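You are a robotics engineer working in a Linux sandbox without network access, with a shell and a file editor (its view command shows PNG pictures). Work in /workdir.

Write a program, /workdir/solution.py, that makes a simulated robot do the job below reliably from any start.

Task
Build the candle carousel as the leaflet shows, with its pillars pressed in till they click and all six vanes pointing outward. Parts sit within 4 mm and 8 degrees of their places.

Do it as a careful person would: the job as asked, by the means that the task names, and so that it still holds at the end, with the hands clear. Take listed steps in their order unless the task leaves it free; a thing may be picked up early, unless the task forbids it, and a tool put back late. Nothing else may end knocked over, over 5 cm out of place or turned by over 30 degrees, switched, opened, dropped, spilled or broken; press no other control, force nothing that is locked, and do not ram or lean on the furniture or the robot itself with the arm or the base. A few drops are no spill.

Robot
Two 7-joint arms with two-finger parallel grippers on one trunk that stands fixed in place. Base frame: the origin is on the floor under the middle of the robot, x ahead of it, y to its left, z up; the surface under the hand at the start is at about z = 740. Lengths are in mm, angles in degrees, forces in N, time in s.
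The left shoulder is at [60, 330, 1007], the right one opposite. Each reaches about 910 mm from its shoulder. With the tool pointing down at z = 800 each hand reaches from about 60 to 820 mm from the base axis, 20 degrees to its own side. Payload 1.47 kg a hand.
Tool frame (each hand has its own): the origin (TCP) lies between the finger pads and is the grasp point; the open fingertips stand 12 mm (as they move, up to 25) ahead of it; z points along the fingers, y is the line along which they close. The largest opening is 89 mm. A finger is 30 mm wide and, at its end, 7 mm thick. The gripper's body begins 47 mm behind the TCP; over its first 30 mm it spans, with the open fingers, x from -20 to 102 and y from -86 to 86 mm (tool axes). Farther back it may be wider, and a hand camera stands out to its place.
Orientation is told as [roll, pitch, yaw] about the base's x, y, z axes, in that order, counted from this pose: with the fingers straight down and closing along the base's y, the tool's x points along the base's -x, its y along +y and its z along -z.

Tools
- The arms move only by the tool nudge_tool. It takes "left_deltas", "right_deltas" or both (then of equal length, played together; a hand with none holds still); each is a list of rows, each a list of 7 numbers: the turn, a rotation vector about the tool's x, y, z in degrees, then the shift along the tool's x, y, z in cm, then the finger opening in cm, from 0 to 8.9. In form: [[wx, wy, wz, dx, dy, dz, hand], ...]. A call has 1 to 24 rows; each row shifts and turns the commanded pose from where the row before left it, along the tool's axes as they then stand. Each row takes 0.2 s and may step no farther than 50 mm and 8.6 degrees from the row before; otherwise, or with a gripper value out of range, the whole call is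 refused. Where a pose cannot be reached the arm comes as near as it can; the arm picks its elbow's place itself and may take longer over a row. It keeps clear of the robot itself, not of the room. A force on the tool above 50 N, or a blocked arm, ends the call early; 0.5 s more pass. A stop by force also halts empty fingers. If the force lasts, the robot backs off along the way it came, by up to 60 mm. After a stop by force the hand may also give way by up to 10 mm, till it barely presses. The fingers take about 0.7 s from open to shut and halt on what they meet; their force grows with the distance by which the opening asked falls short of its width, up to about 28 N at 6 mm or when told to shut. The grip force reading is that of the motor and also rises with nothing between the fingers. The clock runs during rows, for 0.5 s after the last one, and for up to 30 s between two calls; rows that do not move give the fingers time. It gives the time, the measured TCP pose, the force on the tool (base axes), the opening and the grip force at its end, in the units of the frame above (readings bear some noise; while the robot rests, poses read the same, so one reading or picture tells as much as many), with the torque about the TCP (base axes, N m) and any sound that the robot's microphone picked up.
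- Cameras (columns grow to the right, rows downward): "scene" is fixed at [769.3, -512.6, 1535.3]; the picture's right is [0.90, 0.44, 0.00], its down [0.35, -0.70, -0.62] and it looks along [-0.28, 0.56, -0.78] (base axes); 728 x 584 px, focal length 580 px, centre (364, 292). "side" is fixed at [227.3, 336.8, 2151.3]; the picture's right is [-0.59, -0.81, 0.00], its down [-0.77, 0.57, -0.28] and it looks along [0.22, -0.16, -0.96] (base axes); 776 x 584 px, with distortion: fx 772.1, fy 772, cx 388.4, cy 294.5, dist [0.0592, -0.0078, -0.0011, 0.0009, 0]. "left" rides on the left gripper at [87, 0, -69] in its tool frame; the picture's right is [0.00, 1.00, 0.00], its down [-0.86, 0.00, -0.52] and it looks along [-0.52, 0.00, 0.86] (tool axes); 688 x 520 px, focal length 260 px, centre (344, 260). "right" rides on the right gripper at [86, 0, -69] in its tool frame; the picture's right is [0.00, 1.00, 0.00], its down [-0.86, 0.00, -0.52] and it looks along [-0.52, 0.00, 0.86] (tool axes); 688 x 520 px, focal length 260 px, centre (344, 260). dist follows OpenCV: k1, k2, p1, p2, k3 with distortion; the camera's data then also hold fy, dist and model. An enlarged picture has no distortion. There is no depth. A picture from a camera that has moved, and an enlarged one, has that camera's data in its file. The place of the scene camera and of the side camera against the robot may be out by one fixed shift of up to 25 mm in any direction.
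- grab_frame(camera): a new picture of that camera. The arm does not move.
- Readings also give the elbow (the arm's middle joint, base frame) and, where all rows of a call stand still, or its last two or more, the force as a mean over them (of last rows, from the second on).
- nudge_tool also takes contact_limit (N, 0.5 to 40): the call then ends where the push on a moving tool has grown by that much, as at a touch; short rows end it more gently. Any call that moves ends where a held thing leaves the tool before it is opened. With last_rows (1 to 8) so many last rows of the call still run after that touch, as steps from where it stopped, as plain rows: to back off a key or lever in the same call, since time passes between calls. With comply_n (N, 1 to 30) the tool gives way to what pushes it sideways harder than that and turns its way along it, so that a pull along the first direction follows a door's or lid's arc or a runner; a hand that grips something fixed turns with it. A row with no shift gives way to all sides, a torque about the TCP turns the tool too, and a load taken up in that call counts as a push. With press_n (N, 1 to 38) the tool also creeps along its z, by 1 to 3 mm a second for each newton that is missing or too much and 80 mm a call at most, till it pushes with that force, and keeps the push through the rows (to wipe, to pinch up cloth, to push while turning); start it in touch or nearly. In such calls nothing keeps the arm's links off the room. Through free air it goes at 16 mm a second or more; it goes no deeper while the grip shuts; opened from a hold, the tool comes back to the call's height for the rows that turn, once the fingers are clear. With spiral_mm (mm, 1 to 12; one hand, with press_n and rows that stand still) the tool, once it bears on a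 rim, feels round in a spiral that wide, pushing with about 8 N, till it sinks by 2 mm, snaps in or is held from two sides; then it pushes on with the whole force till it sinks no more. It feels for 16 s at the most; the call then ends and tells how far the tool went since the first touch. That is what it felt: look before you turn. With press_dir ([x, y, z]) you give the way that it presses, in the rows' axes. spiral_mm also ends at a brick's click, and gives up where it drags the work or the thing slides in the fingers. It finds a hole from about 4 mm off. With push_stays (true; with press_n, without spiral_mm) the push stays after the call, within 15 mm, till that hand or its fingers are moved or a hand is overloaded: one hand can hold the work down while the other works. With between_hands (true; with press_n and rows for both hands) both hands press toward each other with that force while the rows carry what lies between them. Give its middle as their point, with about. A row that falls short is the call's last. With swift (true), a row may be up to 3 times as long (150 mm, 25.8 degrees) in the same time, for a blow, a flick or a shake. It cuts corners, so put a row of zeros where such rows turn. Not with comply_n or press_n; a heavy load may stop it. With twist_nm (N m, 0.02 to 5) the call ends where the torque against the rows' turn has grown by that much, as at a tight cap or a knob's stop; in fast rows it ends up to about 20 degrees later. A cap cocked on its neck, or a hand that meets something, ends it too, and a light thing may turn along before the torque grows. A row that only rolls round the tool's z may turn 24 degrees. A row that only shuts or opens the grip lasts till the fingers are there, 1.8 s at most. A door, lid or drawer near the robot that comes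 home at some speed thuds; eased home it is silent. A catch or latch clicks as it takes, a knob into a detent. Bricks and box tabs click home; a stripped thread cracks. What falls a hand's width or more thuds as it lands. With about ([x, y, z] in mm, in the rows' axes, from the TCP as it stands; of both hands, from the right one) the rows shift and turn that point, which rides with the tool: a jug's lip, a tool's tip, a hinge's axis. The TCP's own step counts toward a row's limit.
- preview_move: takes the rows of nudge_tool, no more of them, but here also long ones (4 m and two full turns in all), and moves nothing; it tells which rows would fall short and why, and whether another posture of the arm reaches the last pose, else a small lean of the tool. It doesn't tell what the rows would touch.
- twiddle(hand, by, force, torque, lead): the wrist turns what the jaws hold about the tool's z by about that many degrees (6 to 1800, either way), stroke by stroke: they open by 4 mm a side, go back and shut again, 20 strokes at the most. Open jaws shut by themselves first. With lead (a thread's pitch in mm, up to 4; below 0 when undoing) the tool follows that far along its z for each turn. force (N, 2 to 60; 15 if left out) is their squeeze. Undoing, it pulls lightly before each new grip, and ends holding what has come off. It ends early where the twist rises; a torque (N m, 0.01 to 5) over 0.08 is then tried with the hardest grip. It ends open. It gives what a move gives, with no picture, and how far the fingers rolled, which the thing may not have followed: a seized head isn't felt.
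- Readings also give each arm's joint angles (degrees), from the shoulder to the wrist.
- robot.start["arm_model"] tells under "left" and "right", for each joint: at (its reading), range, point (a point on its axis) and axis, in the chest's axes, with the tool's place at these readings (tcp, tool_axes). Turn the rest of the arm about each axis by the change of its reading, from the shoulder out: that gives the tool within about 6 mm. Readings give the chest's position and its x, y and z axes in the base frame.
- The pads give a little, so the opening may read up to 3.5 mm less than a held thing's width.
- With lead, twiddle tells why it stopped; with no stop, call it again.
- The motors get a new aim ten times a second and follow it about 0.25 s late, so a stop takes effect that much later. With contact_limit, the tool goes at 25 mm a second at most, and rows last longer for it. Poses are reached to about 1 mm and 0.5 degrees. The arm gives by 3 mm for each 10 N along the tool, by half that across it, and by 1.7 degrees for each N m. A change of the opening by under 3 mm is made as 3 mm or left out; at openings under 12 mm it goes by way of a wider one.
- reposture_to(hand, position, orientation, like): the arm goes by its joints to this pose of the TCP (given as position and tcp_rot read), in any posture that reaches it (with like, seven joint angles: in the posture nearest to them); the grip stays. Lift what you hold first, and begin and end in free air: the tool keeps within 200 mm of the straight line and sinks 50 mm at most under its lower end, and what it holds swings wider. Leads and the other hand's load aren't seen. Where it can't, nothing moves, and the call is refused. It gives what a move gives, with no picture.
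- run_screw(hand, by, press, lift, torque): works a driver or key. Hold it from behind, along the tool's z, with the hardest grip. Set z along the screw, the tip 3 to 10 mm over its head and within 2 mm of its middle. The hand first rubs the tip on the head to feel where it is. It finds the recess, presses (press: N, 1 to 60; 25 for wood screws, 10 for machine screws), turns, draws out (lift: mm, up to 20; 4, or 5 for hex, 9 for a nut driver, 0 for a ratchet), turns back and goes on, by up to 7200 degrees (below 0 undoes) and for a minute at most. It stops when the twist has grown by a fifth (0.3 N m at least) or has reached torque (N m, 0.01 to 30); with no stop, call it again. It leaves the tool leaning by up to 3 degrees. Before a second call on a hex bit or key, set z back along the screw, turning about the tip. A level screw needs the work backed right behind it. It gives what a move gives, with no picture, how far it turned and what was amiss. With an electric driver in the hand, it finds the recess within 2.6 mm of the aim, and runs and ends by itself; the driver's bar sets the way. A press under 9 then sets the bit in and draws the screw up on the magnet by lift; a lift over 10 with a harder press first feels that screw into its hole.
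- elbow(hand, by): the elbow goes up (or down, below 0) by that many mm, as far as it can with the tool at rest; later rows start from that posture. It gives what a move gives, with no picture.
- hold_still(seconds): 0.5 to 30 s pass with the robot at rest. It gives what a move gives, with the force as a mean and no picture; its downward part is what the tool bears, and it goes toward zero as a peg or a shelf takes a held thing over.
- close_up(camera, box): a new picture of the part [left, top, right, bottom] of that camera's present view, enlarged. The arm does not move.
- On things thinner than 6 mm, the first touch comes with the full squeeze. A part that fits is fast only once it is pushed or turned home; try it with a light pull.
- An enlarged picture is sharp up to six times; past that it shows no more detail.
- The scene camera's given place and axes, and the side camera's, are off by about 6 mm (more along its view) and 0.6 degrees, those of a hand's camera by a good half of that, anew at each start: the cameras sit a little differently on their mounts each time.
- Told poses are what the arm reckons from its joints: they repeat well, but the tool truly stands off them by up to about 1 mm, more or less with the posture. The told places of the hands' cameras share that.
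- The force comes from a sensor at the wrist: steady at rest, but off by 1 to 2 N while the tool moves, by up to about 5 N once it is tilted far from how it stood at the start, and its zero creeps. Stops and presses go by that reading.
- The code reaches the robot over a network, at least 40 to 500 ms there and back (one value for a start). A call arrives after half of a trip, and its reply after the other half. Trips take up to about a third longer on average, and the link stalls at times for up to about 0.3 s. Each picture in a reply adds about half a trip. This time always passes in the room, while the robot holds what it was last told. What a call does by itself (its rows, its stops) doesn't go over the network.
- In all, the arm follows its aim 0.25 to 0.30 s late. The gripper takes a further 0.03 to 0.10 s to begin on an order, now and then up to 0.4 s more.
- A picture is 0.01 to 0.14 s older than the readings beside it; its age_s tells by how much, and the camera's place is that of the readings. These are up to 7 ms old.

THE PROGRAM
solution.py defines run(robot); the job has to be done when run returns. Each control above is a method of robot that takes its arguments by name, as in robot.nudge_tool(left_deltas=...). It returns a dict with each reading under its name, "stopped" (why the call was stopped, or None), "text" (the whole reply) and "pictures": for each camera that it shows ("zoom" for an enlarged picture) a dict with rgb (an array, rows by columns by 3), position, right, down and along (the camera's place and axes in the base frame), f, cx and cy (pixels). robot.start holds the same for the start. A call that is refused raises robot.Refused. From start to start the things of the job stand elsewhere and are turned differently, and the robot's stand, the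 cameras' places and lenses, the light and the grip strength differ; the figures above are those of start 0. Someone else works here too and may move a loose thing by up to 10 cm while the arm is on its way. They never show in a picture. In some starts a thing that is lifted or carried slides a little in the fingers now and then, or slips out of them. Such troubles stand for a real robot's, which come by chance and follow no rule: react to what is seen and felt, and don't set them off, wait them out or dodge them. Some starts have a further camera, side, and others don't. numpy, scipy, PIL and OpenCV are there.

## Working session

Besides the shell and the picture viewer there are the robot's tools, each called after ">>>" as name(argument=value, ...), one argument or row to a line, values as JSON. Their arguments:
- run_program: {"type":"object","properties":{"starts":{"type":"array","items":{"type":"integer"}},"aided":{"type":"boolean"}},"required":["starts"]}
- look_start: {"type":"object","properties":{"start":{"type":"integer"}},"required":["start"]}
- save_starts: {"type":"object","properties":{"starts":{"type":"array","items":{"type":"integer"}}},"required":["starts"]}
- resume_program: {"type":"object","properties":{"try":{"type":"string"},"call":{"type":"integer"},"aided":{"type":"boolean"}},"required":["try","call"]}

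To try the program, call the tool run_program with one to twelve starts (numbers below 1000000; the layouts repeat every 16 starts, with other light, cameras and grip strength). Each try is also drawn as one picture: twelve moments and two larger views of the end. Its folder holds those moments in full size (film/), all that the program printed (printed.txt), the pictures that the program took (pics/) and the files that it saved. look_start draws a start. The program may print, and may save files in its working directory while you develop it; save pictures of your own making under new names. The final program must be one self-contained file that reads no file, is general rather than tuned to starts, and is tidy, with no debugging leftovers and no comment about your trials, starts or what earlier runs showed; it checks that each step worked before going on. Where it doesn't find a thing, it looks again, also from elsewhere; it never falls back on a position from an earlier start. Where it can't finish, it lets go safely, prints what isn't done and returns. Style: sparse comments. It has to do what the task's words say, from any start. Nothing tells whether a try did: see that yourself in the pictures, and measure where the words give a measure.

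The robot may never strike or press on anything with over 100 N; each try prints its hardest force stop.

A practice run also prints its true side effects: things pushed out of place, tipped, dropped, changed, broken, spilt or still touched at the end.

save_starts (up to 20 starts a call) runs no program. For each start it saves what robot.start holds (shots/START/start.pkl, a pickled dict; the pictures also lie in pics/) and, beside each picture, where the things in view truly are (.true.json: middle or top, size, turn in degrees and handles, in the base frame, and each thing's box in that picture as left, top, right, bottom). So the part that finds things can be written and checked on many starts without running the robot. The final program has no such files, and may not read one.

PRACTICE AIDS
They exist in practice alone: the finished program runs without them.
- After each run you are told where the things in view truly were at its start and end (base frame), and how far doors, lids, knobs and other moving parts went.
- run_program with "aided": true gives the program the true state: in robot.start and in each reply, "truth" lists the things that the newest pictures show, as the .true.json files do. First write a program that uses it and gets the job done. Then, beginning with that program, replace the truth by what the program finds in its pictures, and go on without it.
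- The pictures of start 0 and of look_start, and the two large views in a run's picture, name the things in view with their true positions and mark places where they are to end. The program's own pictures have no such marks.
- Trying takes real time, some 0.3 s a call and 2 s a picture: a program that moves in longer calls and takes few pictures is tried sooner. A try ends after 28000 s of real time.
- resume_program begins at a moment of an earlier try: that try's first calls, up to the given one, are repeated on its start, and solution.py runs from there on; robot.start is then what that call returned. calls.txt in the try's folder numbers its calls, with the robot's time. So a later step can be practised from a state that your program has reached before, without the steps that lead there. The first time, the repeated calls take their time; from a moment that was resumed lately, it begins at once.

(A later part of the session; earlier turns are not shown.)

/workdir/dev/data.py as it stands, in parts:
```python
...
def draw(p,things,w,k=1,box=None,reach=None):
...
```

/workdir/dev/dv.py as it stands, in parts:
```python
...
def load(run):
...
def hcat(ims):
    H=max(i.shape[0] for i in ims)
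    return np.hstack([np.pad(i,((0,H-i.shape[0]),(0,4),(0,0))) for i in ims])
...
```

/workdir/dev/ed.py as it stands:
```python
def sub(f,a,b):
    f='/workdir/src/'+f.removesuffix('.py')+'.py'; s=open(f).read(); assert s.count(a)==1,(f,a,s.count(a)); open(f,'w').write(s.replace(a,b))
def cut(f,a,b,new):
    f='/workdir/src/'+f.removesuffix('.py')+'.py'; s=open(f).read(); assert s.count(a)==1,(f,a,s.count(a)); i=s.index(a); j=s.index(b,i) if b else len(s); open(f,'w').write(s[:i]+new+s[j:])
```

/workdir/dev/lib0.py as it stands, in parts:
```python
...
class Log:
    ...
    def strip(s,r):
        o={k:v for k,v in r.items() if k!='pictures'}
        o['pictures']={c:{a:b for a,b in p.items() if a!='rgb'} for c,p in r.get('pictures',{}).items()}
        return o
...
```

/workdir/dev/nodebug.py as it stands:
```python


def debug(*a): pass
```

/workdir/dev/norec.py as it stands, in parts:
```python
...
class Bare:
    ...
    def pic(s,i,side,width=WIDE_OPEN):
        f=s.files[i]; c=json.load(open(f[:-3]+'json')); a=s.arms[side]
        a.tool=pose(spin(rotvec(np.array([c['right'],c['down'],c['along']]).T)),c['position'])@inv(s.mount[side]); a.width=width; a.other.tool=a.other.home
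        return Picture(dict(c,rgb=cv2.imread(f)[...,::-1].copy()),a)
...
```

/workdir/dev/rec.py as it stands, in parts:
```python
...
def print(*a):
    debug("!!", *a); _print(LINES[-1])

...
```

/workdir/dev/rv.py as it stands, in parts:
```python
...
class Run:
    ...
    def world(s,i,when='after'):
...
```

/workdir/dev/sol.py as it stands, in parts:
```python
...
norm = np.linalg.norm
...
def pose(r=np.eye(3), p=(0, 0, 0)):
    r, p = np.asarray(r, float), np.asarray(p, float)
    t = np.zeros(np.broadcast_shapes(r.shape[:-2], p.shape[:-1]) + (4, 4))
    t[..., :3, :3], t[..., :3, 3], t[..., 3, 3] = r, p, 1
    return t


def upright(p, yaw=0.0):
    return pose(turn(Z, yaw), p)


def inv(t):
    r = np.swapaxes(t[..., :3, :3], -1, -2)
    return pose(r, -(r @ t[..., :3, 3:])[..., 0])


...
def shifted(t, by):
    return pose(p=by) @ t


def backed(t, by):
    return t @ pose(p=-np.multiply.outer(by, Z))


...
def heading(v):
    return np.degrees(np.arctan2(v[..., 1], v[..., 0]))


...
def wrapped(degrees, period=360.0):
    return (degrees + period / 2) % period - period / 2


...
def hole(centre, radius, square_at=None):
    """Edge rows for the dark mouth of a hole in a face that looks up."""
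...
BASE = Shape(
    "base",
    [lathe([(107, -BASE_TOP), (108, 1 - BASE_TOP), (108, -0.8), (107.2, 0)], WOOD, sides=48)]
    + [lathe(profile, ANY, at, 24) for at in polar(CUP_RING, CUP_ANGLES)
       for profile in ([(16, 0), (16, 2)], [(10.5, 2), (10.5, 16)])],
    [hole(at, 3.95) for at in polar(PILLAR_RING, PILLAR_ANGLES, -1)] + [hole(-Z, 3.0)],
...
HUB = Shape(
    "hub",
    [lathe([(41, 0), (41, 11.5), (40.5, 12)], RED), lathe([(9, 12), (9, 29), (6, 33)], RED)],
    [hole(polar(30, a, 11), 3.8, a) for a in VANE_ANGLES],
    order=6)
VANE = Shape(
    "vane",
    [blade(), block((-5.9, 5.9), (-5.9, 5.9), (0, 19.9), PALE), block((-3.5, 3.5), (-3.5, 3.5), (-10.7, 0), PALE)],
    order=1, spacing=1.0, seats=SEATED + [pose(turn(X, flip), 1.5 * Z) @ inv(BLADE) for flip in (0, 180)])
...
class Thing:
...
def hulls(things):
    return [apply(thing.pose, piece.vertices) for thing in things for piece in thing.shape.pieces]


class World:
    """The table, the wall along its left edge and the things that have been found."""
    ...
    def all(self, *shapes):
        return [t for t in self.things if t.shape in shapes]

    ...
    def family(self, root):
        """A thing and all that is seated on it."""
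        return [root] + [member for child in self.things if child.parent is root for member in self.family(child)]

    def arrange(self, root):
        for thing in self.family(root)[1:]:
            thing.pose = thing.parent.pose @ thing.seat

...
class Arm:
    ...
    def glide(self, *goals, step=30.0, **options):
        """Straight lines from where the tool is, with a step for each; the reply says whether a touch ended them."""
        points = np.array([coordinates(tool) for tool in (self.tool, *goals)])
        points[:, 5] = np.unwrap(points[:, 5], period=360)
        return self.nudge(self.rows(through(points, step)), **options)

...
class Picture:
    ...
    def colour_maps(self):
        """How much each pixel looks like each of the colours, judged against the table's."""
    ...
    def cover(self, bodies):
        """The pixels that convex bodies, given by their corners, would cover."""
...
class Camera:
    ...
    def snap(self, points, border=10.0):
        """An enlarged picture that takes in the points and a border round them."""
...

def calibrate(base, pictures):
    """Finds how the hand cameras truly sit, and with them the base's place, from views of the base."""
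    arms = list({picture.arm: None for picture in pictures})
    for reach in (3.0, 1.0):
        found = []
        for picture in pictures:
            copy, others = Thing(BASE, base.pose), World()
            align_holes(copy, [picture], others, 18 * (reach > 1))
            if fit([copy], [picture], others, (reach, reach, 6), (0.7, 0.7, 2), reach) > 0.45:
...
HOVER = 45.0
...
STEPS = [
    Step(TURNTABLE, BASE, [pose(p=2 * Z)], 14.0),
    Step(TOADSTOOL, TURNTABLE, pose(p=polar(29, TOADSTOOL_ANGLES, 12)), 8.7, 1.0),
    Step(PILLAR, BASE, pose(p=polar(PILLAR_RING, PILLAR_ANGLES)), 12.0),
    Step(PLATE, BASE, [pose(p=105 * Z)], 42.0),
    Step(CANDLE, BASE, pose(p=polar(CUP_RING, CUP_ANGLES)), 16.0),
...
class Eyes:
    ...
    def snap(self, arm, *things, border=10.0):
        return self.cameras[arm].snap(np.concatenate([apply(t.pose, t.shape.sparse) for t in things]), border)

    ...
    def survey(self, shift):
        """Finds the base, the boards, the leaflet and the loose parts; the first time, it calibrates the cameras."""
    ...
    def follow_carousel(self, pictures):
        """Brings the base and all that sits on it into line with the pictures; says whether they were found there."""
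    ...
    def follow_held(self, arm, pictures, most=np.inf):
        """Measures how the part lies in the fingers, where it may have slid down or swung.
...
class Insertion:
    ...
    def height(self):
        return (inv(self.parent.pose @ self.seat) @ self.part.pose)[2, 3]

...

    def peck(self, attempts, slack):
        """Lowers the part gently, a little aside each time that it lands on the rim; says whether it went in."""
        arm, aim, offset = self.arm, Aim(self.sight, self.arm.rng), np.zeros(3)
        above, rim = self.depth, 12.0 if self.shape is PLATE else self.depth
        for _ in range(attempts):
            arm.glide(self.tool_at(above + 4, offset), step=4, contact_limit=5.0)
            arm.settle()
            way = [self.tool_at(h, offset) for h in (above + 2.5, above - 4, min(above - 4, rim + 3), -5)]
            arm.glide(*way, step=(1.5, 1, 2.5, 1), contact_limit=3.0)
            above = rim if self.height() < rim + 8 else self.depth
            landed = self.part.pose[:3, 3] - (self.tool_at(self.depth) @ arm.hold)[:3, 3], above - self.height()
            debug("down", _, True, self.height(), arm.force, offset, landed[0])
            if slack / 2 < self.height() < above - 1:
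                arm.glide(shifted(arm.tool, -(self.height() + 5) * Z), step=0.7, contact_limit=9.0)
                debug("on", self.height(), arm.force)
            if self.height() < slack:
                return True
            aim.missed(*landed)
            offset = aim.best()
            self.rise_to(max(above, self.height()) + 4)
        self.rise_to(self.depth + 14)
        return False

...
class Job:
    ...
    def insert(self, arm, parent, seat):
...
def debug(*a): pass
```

```bash
cd /workdir && cat dev/rec.py; cat dev/rv.py | head -50; ls runs/*/rec.pkl | wc -l
```

```text
import pickle, time, traceback
np.set_printoptions(suppress=True, precision=1, linewidth=200)
SHOTS, LINES, JOB, LOG = [], [], [], []
_init = Picture.__init__
def _rec(self, shot, arm):
    _init(self, shot, arm)
    self.n = len(SHOTS)
    SHOTS.append(dict(shot={k: v for k, v in shot.items() if k != "rgb"}, side=arm.side, tool=arm.tool, width=arm.width, tag="", other=(arm.other.tool, arm.other.width), before=state(), lens=arm.lens, tint=arm.tint))
Picture.__init__ = _rec
def state():
    if not JOB: return None
    th = JOB[0].world.things
    return [(t.shape.name, t.pose, th.index(t.parent) if t.parent in th else None, t.seat, t.hand and t.hand.side) for t in th]
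def debug(*a):
    clock = next((e[2]["clock"] for e in LOG[::-1] if "clock" in e[2]), 0)
    LINES.append("%6.1f c%d p%d " % (clock, len(LOG), len(SHOTS) - 1) + " ".join("%.2f" % x if isinstance(x, (float, np.floating)) else str(x) for x in a))
    if SHOTS and a[0] in ("pick", "held", "check", "take", "carousel", "turntable", "hub") or SHOTS and "after" not in SHOTS[-1]: SHOTS[-1]["after"] = state()
_print = print
def print(*a):
    debug("!!", *a); _print(LINES[-1])

class Log:
    def __init__(s, robot):
        s.r, s.start, s.Refused = robot, robot.start, robot.Refused
    def __getattr__(s, n):
        f = getattr(s.r, n)
        def g(**kw):
            r = f(**kw)
            LOG.append((n, kw, {k: v for k, v in r.items() if k not in ("pictures", "truth") and (k != "text" or n == "preview_move")}, r.get("truth") if r.get("pictures") else None))
            if r.get("heard"): debug("heard", r["heard"])
            if r.get("stopped") and "as was asked" not in r["stopped"]: debug("STOP", r["stopped"][:90])
            return r
        return g
_jinit = Job.__init__
def _job(self, robot):
    _jinit(self, robot); JOB.append(self)
Job.__init__ = _job
_note = Job.note
def _n(self, trouble):
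    if not isinstance(trouble, Setback): print("EXC", traceback.format_exc()[-900:])
    _note(self, trouble)
Job.note = _n
main = run
def run(robot):
    try: main(Log(robot))
    except Exception: _print(traceback.format_exc()[-1200:])
    finally:
        _print("cpu %.0f pics %d mem %d" % (time.process_time(), len(SHOTS), __import__("resource").getrusage(0).ru_maxrss // 1024))
        open("debug.txt", "w").write("\n".join(LINES) + "\n")
        w = JOB[0].world
        pickle.dump(dict(shots=SHOTS, log=LOG, end=state(), bounds=(w.low, w.high), lens={a.side: a.lens for a in JOB[0].arms}, start={k: v for k, v in robot.start.items() if k != "pictures"}), open("rec.pkl", "wb"))
"""Replay helper for job runs: R=Run(13,10); p=R.pic(22); w=R.world(22,'after')"""
import pickle,glob,sys,time,os
sys.path.insert(0,'/workdir/dev')
from sol import *
import sol
from dv import hcat,vcat
from data import draw, rect
np.set_printoptions(suppress=True,precision=2,linewidth=170)
SH={s.name:s for s in (BASE,TURNTABLE,TOADSTOOL,PILLAR,PLATE,CANDLE,HUB,VANE,BOARD,LEAFLET,CLUTTER)}
class Run:
    def __init__(s,n,start):
        s.d='/workdir/runs/%03d_start%d'%(n,start); s.R=pickle.load(open(s.d+'/rec.pkl','rb'))
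        class Rb: Refused=KeyError; start=s.R['start']
        s.job=Job(Rb); s.w=s.job.world; s.w.low,s.w.high=s.R['bounds']; s.arms={a.side:a for a in s.job.arms}
        s.files=sorted((f for f in glob.glob(s.d+'/pics/*.png') if not f.split('/')[-1].startswith('000')),key=lambda f:int(f.split('/')[-1].split('_')[0]))
        for k,a in s.arms.items(): a.lens=s.R['lens'][k]
        s.log=s.R['log']
    def pic(s,i):
        e=s.R['shots'][i]; a=s.arms[e['side']]; a.tool,a.width=e['tool'],e['width']; a.other.tool,a.other.width=e['other']
        a.tint=next(x['tint'] for x in s.R['shots'][::-1] if x['side']==a.side)
        p=Picture(dict(e['shot'],rgb=cv2.imread(s.files[i])[...,::-1].copy()),a); p.entry=e; return p
    def world(s,i,when='after'):
        st=s.R['end'] if i is None else s.R['shots'][i].get(when) or s.R['shots'][i]['before']
        th=[Thing(SH[n],p) for n,p,*_ in st]
        for a in s.arms.values(): a.held=None
        for t,(n,p,par,seat,hand) in zip(th,st):
            t.parent=None if par is None else th[par]; t.seat=seat; t.hand=hand and s.arms[hand]
            if hand and i is not None:
                a=t.hand; a.held=t; e=s.R['shots'][i]; a.hold=inv(e['tool'] if e['side']==hand else e['other'][0])@p
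        s.w.things=th; s.job.eyes.base=s.w.all(BASE)[0]; s.job.eyes.height=s.job.eyes.base.pose[2,3]; return s.w
    def show(s,i,k=1,when='after',box=None,plain=False):
        p=s.pic(i); w=s.world(i,when)
        im=draw(p,[] if plain else [t for t in w.things if t.shape is not LEAFLET],w,k,box(w) if callable(box) else box)
        cv2.putText(im,str(i),(4,16),0,.5,(0,255,255),1); return im
def held(w,m=25): 
    t=next(t for t in w.things if t.hand); v=apply(t.pose,t.shape.sparse); return np.r_[v,v-m*Z]
if __name__=='__main__':
    r=Run(int(sys.argv[1]),int(sys.argv[2])); ims=[r.show(int(a.rstrip('pb')),1,'before' if 'b' in a else 'after',plain='p' in a) for a in sys.argv[3:]]
    cv2.imwrite('/workdir/v/a.png',vcat([hcat(ims[i:i+2]) for i in range(0,len(ims),2)]))
86
```

```bash
cd /workdir && cat src/*.py dev/nodebug.py > dev/sol.py && cd dev && cat > t37.py <<'EOF'
from rv import *
import re
out=[]
for f in sorted(glob.glob('/workdir/runs/0*/debug.txt')):
    name=f.split('/')[-2]
    if int(name[:3])<16: continue
    try: R=pickle.load(open(f[:-9]+'rec.pkl','rb'))
    except Exception: continue
    L=[l.split() for l in open(f)]
    for i,w in enumerate(L):
        if len(w)>4 and w[3] in('down','on') and i+1<len(L) and L[i+1][3]=='carousel' and any(x[3]=='check' for x in L[i+1:i+7]) and not any(x[3]=='held' for x in L[i+1:i+5]):
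            p=int(w[2][1:]); st=R['shots'][p].get('after')
            if not st: continue
            h=[t for t in st if t[4]]
            if not h or h[0][0] not in('vane','toadstool'): continue
            st2=R['shots'][p+1]['before']; k=[j for j,t in enumerate(st) if t[4]][0]
            if st2[k][2] is None: continue
            par=st[st2[k][2]][1]; seat=st2[k][3]; base=[t for t in st if t[0]==BASE.name][0][1]
            lvl=base[2,3]+(135 if h[0][0]=='vane' else 2)+12
            raised=(par@seat)[2,3]-lvl; raised2=(par@seat)[2,3]-par[2,3]-12
            fin=float(w[4] if w[3]=='on' else w[6]); first=float(L[i-1][6]) if w[3]=='on' else fin
            out.append((h[0][0],name,w[1],first,fin,raised,raised2))
for s in('vane','toadstool'):
    a=np.array([o[3:] for o in out if o[0]==s]); print(s,len(a))
    q=[0,1,5,25,50,75,95,99,100]
    print(' fin',np.percentile(a[:,1],q)); print(' raised',np.percentile(a[:,2],q)); print(' raised2',np.percentile(a[:,3],q)); print(' level',np.percentile(a[:,1]+a[:,2],q))
    b=a[a[:,0]>2.5]; print(' long pushes',len(b)); print(np.c_[b,b[:,1]+b[:,2]][np.argsort(b[:,2])].round(1).tolist())
EOF
OPENBLAS_NUM_THREADS=1 python3 t37.py
```

```text
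vane 276
 fin [-4.19 -3.66 -2.73 -1.65 -1.12 -0.62  0.25  1.28  3.89]
 raised [-1.63 -1.24 -0.54  0.17  0.91  1.56  2.05  2.41  2.64]
 raised2 [-1.63 -1.29 -0.5   0.14  0.83  1.42  1.96  2.21  2.41]
 level [-3.8  -2.8  -1.98 -1.09 -0.43  0.49  1.76  2.78  5.45]
 long pushes 35
[[6.2, -1.8, -0.1, -0.1, -2.0], [7.3, -1.6, -0.1, -0.3, -1.7], [6.2, -1.5, 0.1, -0.0, -1.5], [5.9, -1.8, 0.1, 0.1, -1.8], [6.8, -1.4, 0.2, 0.2, -1.3], [2.8, -1.2, 0.4, 0.2, -0.9], [5.5, -2.4, 0.4, 0.3, -2.0], [5.9, -1.7, 0.5, 0.5, -1.2], [6.6, -2.3, 0.5, 0.6, -1.8], [5.0, -1.6, 0.6, 0.4, -1.0], [7.1, -1.3, 0.8, 0.8, -0.5], [6.7, -1.4, 0.8, 0.7, -0.6], [5.7, -1.4, 0.9, 0.9, -0.5], [4.4, -1.9, 1.1, 1.0, -0.8], [5.1, -1.1, 1.3, 1.3, 0.2], [6.2, -2.8, 1.4, 1.3, -1.4], [5.6, -2.4, 1.4, 1.1, -1.0], [5.6, -1.4, 1.5, 1.4, 0.0], [3.2, -3.6, 1.5, 1.2, -2.2], [7.2, 1.6, 1.5, 1.5, 3.1], [6.5, 3.9, 1.6, 1.5, 5.4], [2.7, 0.7, 1.6, 1.5, 2.3], [4.6, -1.7, 1.6, 1.7, -0.1], [6.2, -1.8, 1.6, 1.5, -0.2], [6.2, -1.2, 1.6, 1.5, 0.4], [5.7, -2.5, 1.6, 1.2, -0.9], [6.0, -2.0, 1.8, 1.9, -0.3], [5.2, 1.4, 1.8, 1.9, 3.2], [5.3, -1.9, 1.9, 1.9, 0.0], [5.0, -2.2, 1.9, 1.8, -0.3], [5.5, -0.9, 1.9, 2.0, 1.1], [4.3, -3.0, 1.9, 1.8, -1.0], [5.7, -0.5, 2.0, 1.9, 1.4], [4.8, -2.0, 2.1, 1.9, 0.0], [4.0, -3.1, 2.3, 2.2, -0.8]]
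toadstool 144
 fin [-4.54 -3.42 -2.98 -2.44 -2.05 -1.68 -1.16  0.37  0.89]
 raised [-0.71 -0.58 -0.46 -0.26 -0.06  0.17  0.66  0.9   0.93]
 raised2 [-0.5  -0.4  -0.24  0.01  0.17  0.39  0.92  1.13  1.22]
 level [-3.71 -3.64 -2.92 -2.39 -2.06 -1.84 -1.07  0.26  0.76]
 long pushes 14
[[6.1, -1.3, -0.7, -0.5, -2.0], [4.1, -2.6, -0.6, -0.4, -3.2], [3.4, -3.1, -0.5, -0.4, -3.6], [5.1, -2.2, -0.5, -0.4, -2.7], [5.5, 0.5, -0.3, -0.2, 0.1], [4.4, -2.3, -0.3, -0.1, -2.6], [5.3, -1.6, -0.3, 0.1, -1.8], [4.5, -1.7, -0.1, 0.2, -1.9], [4.8, -1.7, -0.0, 0.2, -1.7], [4.4, -2.1, -0.0, 0.2, -2.1], [5.0, -2.0, 0.1, 0.3, -1.9], [4.3, -2.3, 0.5, 0.7, -1.9], [4.3, -2.5, 0.5, 0.7, -1.9], [4.1, -2.9, 0.6, 0.9, -2.3]]
```

```bash
cd /workdir && sed -n 1,193p src/20_parts.py | grep -n -i -A9 "^TOADSTOOL\b\|^VANE\b\|^HUB\b\|^TURNTABLE\b\|def vane\|^def hulls\|^RED" | head -90; sed -n 60,80p src/60_picture.py; grep -n -A4 "def hulls" src/*.py; grep -n "self.foot\|self.top" src/20_parts.py
```

```text
3:RED, GREEN, BROWN, WOOD, PALE, WHITE, PAPER, TABLE, ANY = range(9)
4-TABLE_Z, BOARD_TOP, BASE_TOP, PILLAR_RING, CUP_RING = 740.0, 18.0, 20.0, 66.0, 88.0
5-
6-
7-class Piece:
8-    def __init__(self, vertices, colour=ANY):
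9-        self.vertices, self.colour = np.asarray(vertices, float), colour
10-        self.hull = ConvexHull(self.vertices)
11-        self.planes = np.unique(self.hull.equations.round(4), axis=0)
12-        self.low, self.high = self.vertices.min(0), self.vertices.max(0)
--
149:TURNTABLE = Shape(
150-    "turntable",
151-    [lathe([(43, 0), (43, 11.5), (42.5, 12)], GREEN), lathe([(7, 12), (7, 61), (4, 66)], WOOD),
152-     lathe([(2.5, 66), (2.5, 144.3), (1.8, 145)], sides=16), lathe([(1.8, -16), (2.5, -15.3), (2.5, 0)], sides=16)],
153-    [hole(at, 3.9) for at in polar(29, TOADSTOOL_ANGLES, 11)],
154-    order=3, seats=SEATED, lies=78)
155:TOADSTOOL = Shape(
156-    "toadstool",
157-    [lathe([(12, 23.8), (12, 28.3), (9.8, 33.3), (5, 38.2)], RED), lathe([(7.5, 0), (5.6, 23.8)], WHITE),
158-     lathe([(2.8, -8.7), (3.5, -8), (3.5, 0)], WOOD, sides=16)],
159-    spacing=1.0, seats=SEATED, lies=30)
160-PILLAR = Shape(
161-    "pillar",
162-    [lathe([(5.5, 18), (7.2, 42), (5.3, 87)], BROWN), lathe([(8, 0), (8, 14), (5.5, 18)], BROWN),
163-     lathe([(5.3, 87), (8, 92), (8, 105)], BROWN), lathe([(3.6, 105), (3.6, 115.5), (2.2, 117)], WOOD, sides=16),
164-     lathe([(2.8, -12), (3.6, -11), (3.6, 0)], WOOD, sides=16)],
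--
176:HUB = Shape(
177-    "hub",
178-    [lathe([(41, 0), (41, 11.5), (40.5, 12)], RED), lathe([(9, 12), (9, 29), (6, 33)], RED)],
179-    [hole(polar(30, a, 11), 3.8, a) for a in VANE_ANGLES],
180-    order=6)
181:VANE = Shape(
182-    "vane",
183-    [blade(), block((-5.9, 5.9), (-5.9, 5.9), (0, 19.9), PALE), block((-3.5, 3.5), (-3.5, 3.5), (-10.7, 0), PALE)],
184-    order=1, spacing=1.0, seats=SEATED + [pose(turn(X, flip), 1.5 * Z) @ inv(BLADE) for flip in (0, 180)])
185-BOARD = Shape(
186-    "board", [block((-140, 140), (-135, 135), (0, BOARD_TOP), WOOD)],
187-    order=2, spacing=4.0, seats=SEATED, lies=0)
188-LEAFLET = Shape(
189-    "leaflet", [Piece(grid((0, 304), (-215, 215), (-3, 0)) @ turn(Y, -60.0).T, PAPER)],
190-    order=1, spacing=6.0, seats=SEATED, lies=0)
        return np.float32(self.colour_maps()[colours, uv[..., 1], uv[..., 0]])

    def cover(self, bodies):
        """The pixels that convex bodies, given by their corners, would cover."""
        mask = np.zeros(self.rgb.shape[:2], np.uint8)
        for points in bodies:
            ahead = (points - self.camera[:3, 3]) @ self.camera[:3, 2] > 5
            if ahead.sum() > 2:
                paint(mask, self.project(points[ahead]), 1)
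        return mask

    def sees(self, points, things):
        """Which points lie in the picture with neither the gripper nor one of the things before them."""
        eye, uv = self.camera[:3, 3], self.project(points)
        seen = np.all((uv > 3) & (uv < self.size - 4), 1) & ((points - eye) @ self.camera[:3, 2] > 20)
        points = points + 0.4 * unit(eye - points)
        for piece in self.gripper:
            seen[seen] = ~piece.hides(eye, points[seen])
        for thing in things:
            near = seen & (norm(np.cross(unit(points - eye), thing.middle - eye), axis=1) < thing.shape.radius)
            if near.any():
src/40_world.py:19:def hulls(things):
src/40_world.py-20-    return [apply(thing.pose, piece.vertices) for thing in things for piece in thing.shape.pieces]
src/40_world.py-21-
src/40_world.py-22-
src/40_world.py-23-class World:
96:        self.foot, self.top = self.corners[:, 2].min() * Z, self.corners[:, 2].max() * Z
```

```bash
cd /workdir && python3 - <<'EOF'
import sys; sys.path.insert(0,'dev')
from ed import *
sub('src/70_fit.py','''def calibrate(base, pictures):''','''def peg_shows(part, rotor, picture, world):
    """Whether a part's peg is seen, which the rotor's face would hide if it were in its hole."""
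    *rest, peg = hulls(world.family(rotor)[1:] + [part])
    whole = picture.cover([peg])
    free = whole > (picture.cover(rest + hulls([rotor])[1:]) | picture.fingers)
    debug("peg", free.sum() / max(whole.sum(), 1), np.float32(picture.colour_maps()[rotor.shape.pieces[0].colour, free]).sum() / max(free.sum(), 1))
    return free.sum() > 0.2 * whole.sum() and np.float32(picture.colour_maps()[rotor.shape.pieces[0].colour, free]).mean() < 0.5


def calibrate(base, pictures):''')
sub('src/90_job.py','''            if slack / 2 < self.height() < above - 1:
                arm.glide(shifted(arm.tool, -(self.height() + 5) * Z), step=0.7, contact_limit=9.0)
                debug("on", self.height(), arm.force)
            if self.height() < slack:
                return True
''','''            stuck = self.height()
            if slack / 2 < stuck < above - 1:
                arm.glide(shifted(arm.tool, -(stuck + 5) * Z), step=0.7, contact_limit=9.0)
                debug("on", self.height(), arm.force)
            if self.height() < slack:
                if stuck <= 3: self.tipped() #D
                if stuck > 3 and self.tipped():
                    break
                return True
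''')
sub('src/90_job.py','''    def peck(self, attempts, slack):''','''    def tipped(self):
        """Whether a push has only tipped a rotor down, with the peg still on the rim."""
        if self.parent.shape is BASE:
            return False
        return peg_shows(self.part, self.parent, self.eyes.snap(self.arm, self.part), self.arm.world)

    def peck(self, attempts, slack):''')
EOF
cat src/*.py dev/nodebug.py > dev/sol.py; cat dev/nodebug.py; cd dev; cat > t38.py <<'EOF'
from norec import *
sol.debug=print
b=Bare('034_start68'); b.survey(); w=b.w; base=w.all(BASE)[0]; e=b.job.eyes; e.base=base; e.height=base.pose[2,3]
print(base.pose[:3,3],heading(base.pose[:3,0]))
for st in STEPS:
    for seat in st.seats:
        t=Thing(st.shape,np.eye(4)); t.parent=w.all(st.parent)[0]; t.seat=seat; w.things.append(t)
hub=w.all(HUB)[0]; base.pose[:2,3]=(639,-51)
hub.seat=upright(hub.seat[:3,3],45-heading(base.pose[:3,0])); w.arrange(base)
v=min(w.all(VANE),key=lambda t:abs(wrapped(heading(t.pose[:3,0])-45))); seat=v.seat; v.parent=None
a=b.arms['right']; p=b.pic(697,'right',12.1)
v.pose=shifted(v.pose,26*Z); v.hand=a; a.held=v; a.hold=inv(a.tool)@v.pose
e.follow_carousel([p]); v.pose=hub.pose@seat@pose(p=24.7*Z); a.hold=inv(a.tool)@v.pose; e.follow_held(a,[p]); e.follow_held(a,[p])
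print('raised',(hub.pose@seat)[2,3]-base.pose[2,3]-147)
ims=[draw(p,[hub,v],w,1,None)]
p=b.pic(711,'right',20); t=backed(a.tool,-HOVER); print('let go at',t[:3,3],(inv(hub.pose@seat)@t@a.hold)[:3,3])
b.files.update({i:'/workdir/runs/044_start68/pics/%d_zoom.png'%i for i in (708,713)})
for i in (708,713):
    p=b.pic(i,'right',12.1); v.pose=a.tool@a.hold; print(i,(inv(hub.pose@seat)@v.pose)[:3,3],peg_shows(v,hub,p,w)); ims.append(draw(p,[v],World(),1,None))
cv2.imwrite('/workdir/v/a.png',cv2.resize(hcat(ims),None,fx=.75,fy=.75))
EOF
OPENBLAS_NUM_THREADS=1 python3 t38.py
```

```text
def debug(*a): pass
[639.12 -51.33 760.49] -3.9557325127290874
carousel 0.430544651106593 [ 0.04 -1.08 -0.25] [0.06 0.01 0.7 ]
rotor hub 0.4950815751899669 [ 0.17 -0.21  0.19] [ 1.01 -3.74 -0.51] 7
hub 1 [ 0.16 -0.22  0.19] [ 0.94 -3.76 -2.51]
held 0.781944803136895 [-0.24 -0.31 -0.02] [-0.28 -0.51  0.64] 1
held 0.8213345972098721 [-0.35 -0.22  0.23] [ 0.18 -0.11  0.66] 1
raised 2.1377329421235345
let go at [660.6  -37.03 947.  ] [-1.09 -0.97 -5.22]Traceback (most recent call last):
  File "<stdin>", line 3, in <module>
  File "/workdir/dev/ed.py", line 2, in sub
    f='/workdir/src/'+f.removesuffix('.py')+'.py'; s=open(f).read(); assert s.count(a)==1,(f,a,s.count(a)); open(f,'w').write(s.replace(a,b))
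                                                     ~~~~^^^
FileNotFoundError: [Errno 2] No such file or directory: '/workdir/src/src/70_fit.py'
Traceback (most recent call last):
  File "/workdir/dev/t38.py", line 19, in <module>
    p=b.pic(i,'right',12.1); v.pose=a.tool@a.hold; print(i,(inv(hub.pose@seat)@v.pose)[:3,3],peg_shows(v,hub,p,w)); ims.append(draw(p,[v],World(),1,None))
                                                                                             ^^^^^^^^^
NameError: name 'peg_shows' is not defined
```

View /workdir/v/a.png

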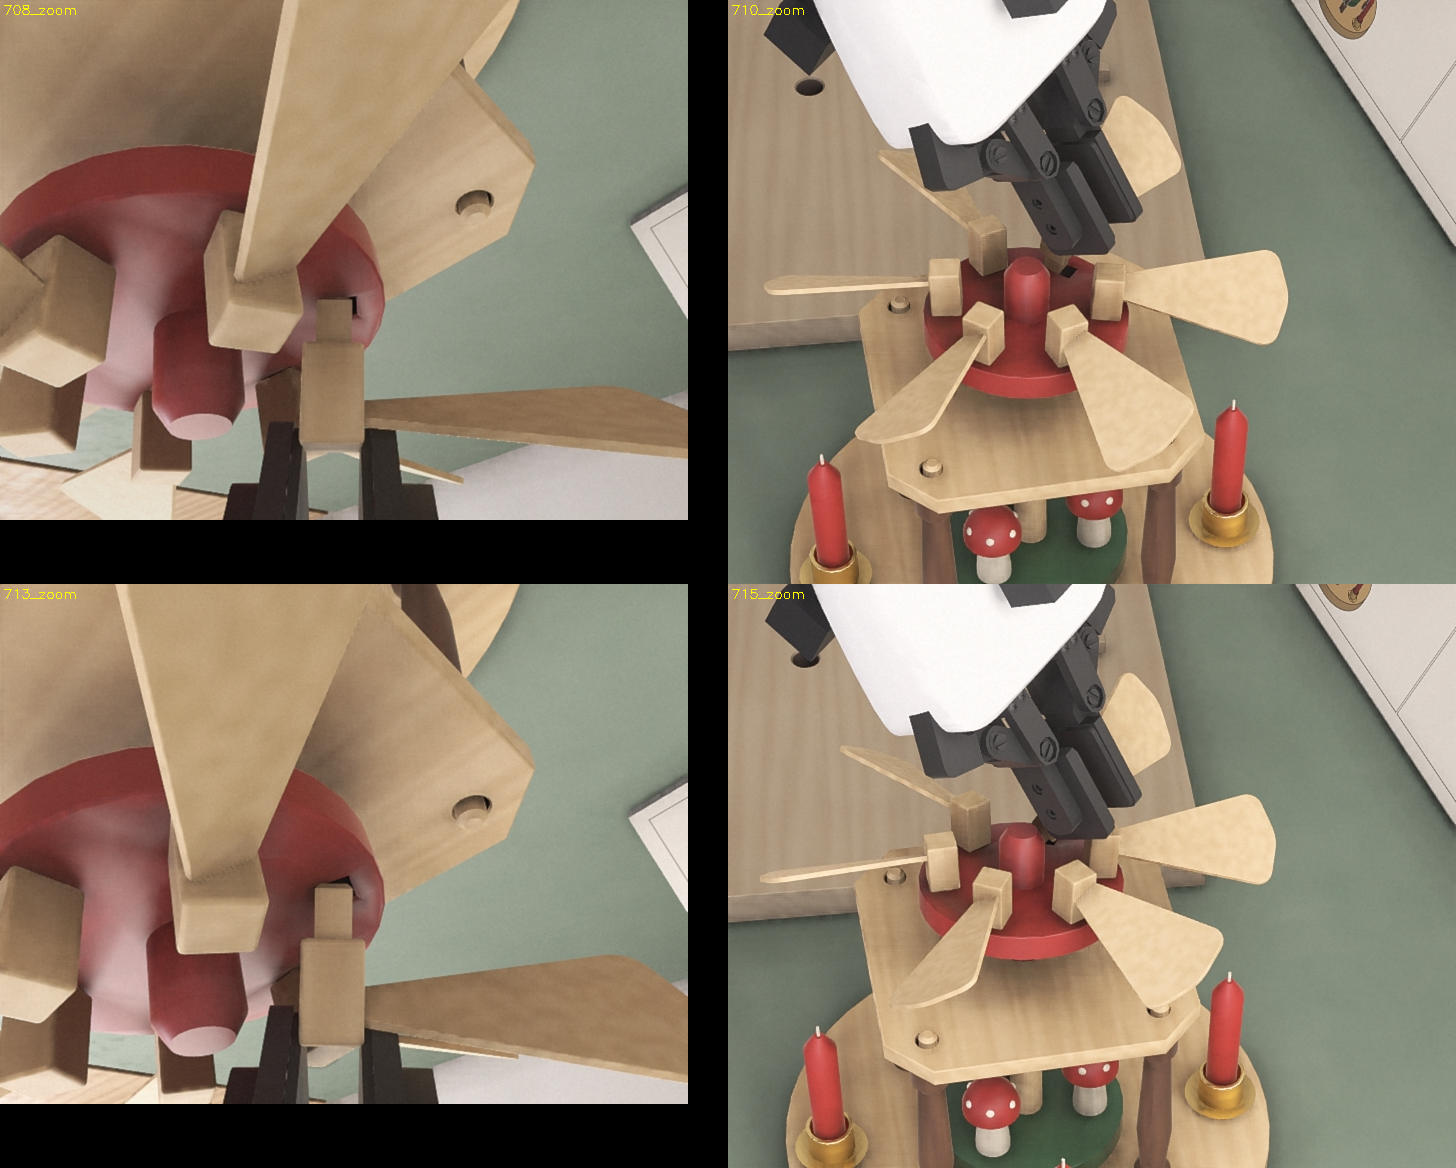

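```bash
cd /workdir && python3 - <<'EOF'
import sys; sys.path.insert(0,'dev')
from ed import *
sub('70_fit','''def calibrate(base, pictures):''','''def peg_shows(part, rotor, picture, world):
    """Whether a part's peg is seen, which the rotor's face would hide if it were in its hole."""
    *rest, peg = hulls(world.family(rotor)[1:] + [part])
    whole = picture.cover([peg])
    free = whole > (picture.cover(rest + hulls([rotor])[1:]) | picture.fingers)
    face = np.float32(picture.colour_maps()[rotor.shape.pieces[0].colour, free])
    debug("peg", free.sum() / max(whole.sum(), 1), face.sum() / max(free.sum(), 1))
    return free.sum() > 0.2 * whole.sum() and face.mean() < 0.5


def calibrate(base, pictures):''')
sub('90_job','''            if slack / 2 < self.height() < above - 1:
                arm.glide(shifted(arm.tool, -(self.height() + 5) * Z), step=0.7, contact_limit=9.0)
                debug("on", self.height(), arm.force)
            if self.height() < slack:
                return True
''','''            stuck = self.height()
            if slack / 2 < stuck < above - 1:
                arm.glide(shifted(arm.tool, -(stuck + 5) * Z), step=0.7, contact_limit=9.0)
                debug("on", self.height(), arm.force)
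            if self.height() < slack:
                if stuck <= 3: self.tipped() #D
                if stuck > 3 and self.tipped():
                    break
                return True
''')
sub('90_job','''    def peck(self, attempts, slack):''','''    def tipped(self):
        """Whether a push has only tipped a rotor down, with the peg still on the rim."""
        if self.parent.shape is BASE:
            return False
        return peg_shows(self.part, self.parent, self.eyes.snap(self.arm, self.part), self.arm.world)

    def peck(self, attempts, slack):''')
EOF
cat src/*.py dev/nodebug.py > dev/sol.py; cd dev; OPENBLAS_NUM_THREADS=1 python3 t38.py
```

```text
[639.12 -51.33 760.49] -3.9557325127290874
carousel 0.430544651106593 [ 0.04 -1.08 -0.25] [0.06 0.01 0.7 ]
rotor hub 0.4950815751899669 [ 0.17 -0.21  0.19] [ 1.01 -3.74 -0.51] 7
hub 1 [ 0.16 -0.22  0.19] [ 0.94 -3.76 -2.51]
held 0.781944803136895 [-0.24 -0.31 -0.02] [-0.28 -0.51  0.64] 1
held 0.8213345972098721 [-0.35 -0.22  0.23] [ 0.18 -0.11  0.66] 1
raised 2.1377329421235345
let go at [660.6  -37.03 947.  ] [-1.09 -0.97 -5.22]
peg 0.6302108876900442 0.0
708 [-0.27 -0.21  4.42] True
peg 0.603727317312408 0.0
713 [ 0.8  -1.09 -3.33] True
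```

View /workdir/v/a.png

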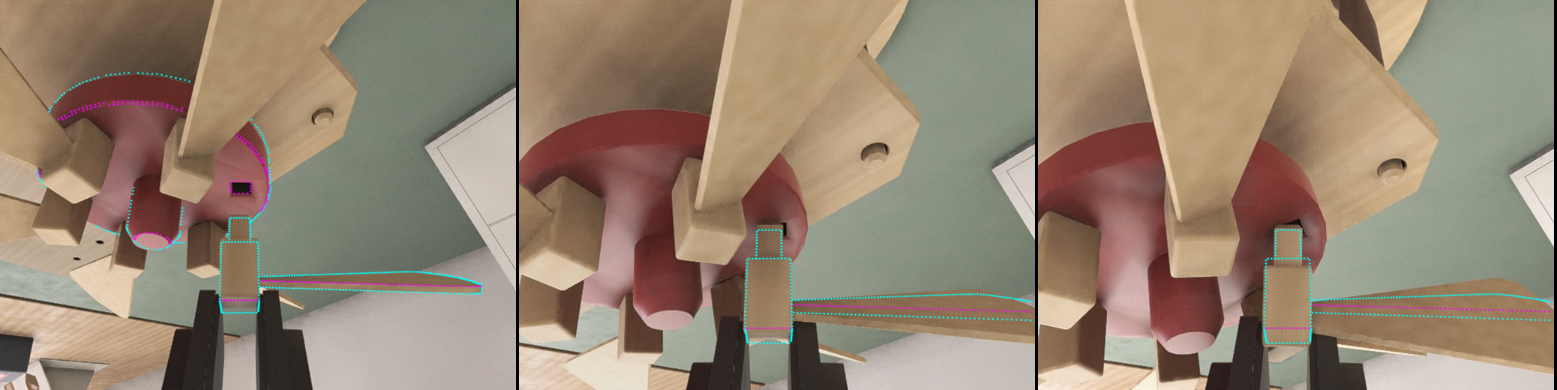

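```bash
cd /workdir && python3 - <<'EOF'
import glob,re,collections
for f in sorted(glob.glob('runs/0*/debug.txt')):
    if int(f[5:8])<16: continue
    shape=None; seq=[]
    def flush():
        if shape in('vane','toadstool') and sum(s[0]=='d' for s in seq)>1: print(f.split('/')[1],shape,' '.join(seq))
    for l in open(f):
        m=re.search(r'PLAN (\S+( plate)?)',l); w=l.split()
        if m: flush(); shape=m.group(1); seq=[]
        if len(w)>4 and w[3]=='down' and w[5]=='True': seq.append('d%s:%s'%(w[4],w[6]))
        if len(w)>4 and w[3]=='on': seq.append('on:'+w[4])
        if len(w)>4 and w[3]=='!!' and 'built' not in l: seq.append('!'+' '.join(w[5:12]))
    flush()
EOF
grep -h " held " runs/0[12]*/debug.txt | python3 -c "
import sys,re
import numpy as np
n=0
for l in sys.stdin:
    g=re.findall(r'\[([^\]]*)\]',l)
    if len(g)<2: continue
    n+=1; r=np.array(g[1].split(),float)
    if np.linalg.norm(r)>7: print(l.strip())
print(n)" | tail -30; grep -n "troubles" src/*.py
```

```text
016_start14 toadstool d0:7.78 d1:7.78 d2:7.73 d3:7.59 on:7.65 d4:7.72 d5:7.78 d6:7.29 on:7.30 !toadstool did not go in d0:7.80 d1:7.79 d2:7.58 on:7.61 d3:7.54 on:7.61 d4:7.61 on:7.61 d5:7.67 on:7.66 d6:7.56 on:7.39 !toadstool did not go in d0:9.40 d1:9.33 d2:9.28 d3:9.50 d4:9.32 d5:9.09 d6:9.17 !toadstool did not go in d0:9.50 d1:9.44 d2:9.42 d3:9.50 d4:9.47 d5:9.26 d6:9.55 !toadstool did not go in
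016_start5 toadstool d0:9.33 d1:9.28 d2:0.89
017_start13 toadstool d0:5.56 on:4.56 d1:-1.44
017_start9 vane d0:7.89 on:7.08 d1:7.45 on:5.73 d2:-1.39
018_start17 vane d0:5.22 on:4.60 d1:5.21 on:1.35
018_start18 toadstool d0:4.96 on:4.86 d1:4.36 on:-2.33
018_start19 toadstool d0:5.63 on:5.23 d1:5.49 on:5.09 d2:5.34 on:-1.57
018_start22 vane d0:7.01 on:4.17 d1:-1.25
018_start24 toadstool d0:30.84 d1:5.03 on:4.95 d2:5.19 on:5.18 d0:21.48 d1:24.26 d2:6.46 on:6.48 d3:6.44 on:6.44 d4:6.37 on:6.27 !the toadstool did not go in d0:39.35 d1:38.89 d2:30.69 d0:5.53 on:0.48
019_start21 toadstool d0:4.98 on:4.70 d1:4.72 on:4.24 d2:-1.92
019_start21 vane d0:8.82 on:7.73 d1:8.99 on:7.81 d2:-1.51
019_start24 toadstool d0:4.69 on:4.20 d1:4.07 on:-2.65
019_start26 toadstool d0:3.83 on:3.53 d1:-2.91
020_start16 vane d0:2.98 on:1.01 d1:5.64 on:-1.44
020_start26 toadstool d0:5.18 on:5.08 d1:-2.13
020_start27 vane d0:13.97 d1:13.47 d2:12.67 d0:7.66 on:6.79 d1:-1.27
020_start28 vane d0:9.82 d1:0.35 on:-0.70
021_start45 vane d0:5.35 on:2.07 d1:-3.89
022_start31 toadstool d0:5.77 on:5.27 d1:-1.72
022_start36 toadstool d0:5.84 on:5.64 d1:-0.86
022_start37 toadstool d0:4.90 on:4.22 d1:-2.00
023_start49 toadstool d0:5.01 on:4.62 d1:5.08 on:-2.17
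029_start52 vane d0:6.63 on:4.87 d1:5.98 on:3.70 d2:-0.81
202.7 c113 p22 held 0.72 [ 0.3  0.9 -0.1] [ 0.4 11.3  2. ]
396.5 c231 p34 held 0.78 [ 0.7 -0.2  0.5] [ 0.8 -7.9  0. ] 2
367.2 c188 p35 held 0.73 [ 0.8  0.4 -0.4] [ 2.7 13.2 -0.8] 2
961.7 c486 p83 held 0.65 [ 3.1 -0.9  1. ] [-0.5 -8.9  2.3] 2
1798
src/50_arm.py:13:        self.troubles, self.rng = [], np.random.default_rng(0)
src/50_arm.py:209:        self.troubles.append(goal)
src/80_grasps.py:94:    for trouble in arm.troubles:
src/90_job.py:377:            arm.troubles.append(arm.tool)
src/90_job.py:393:                    arm.troubles = []
```

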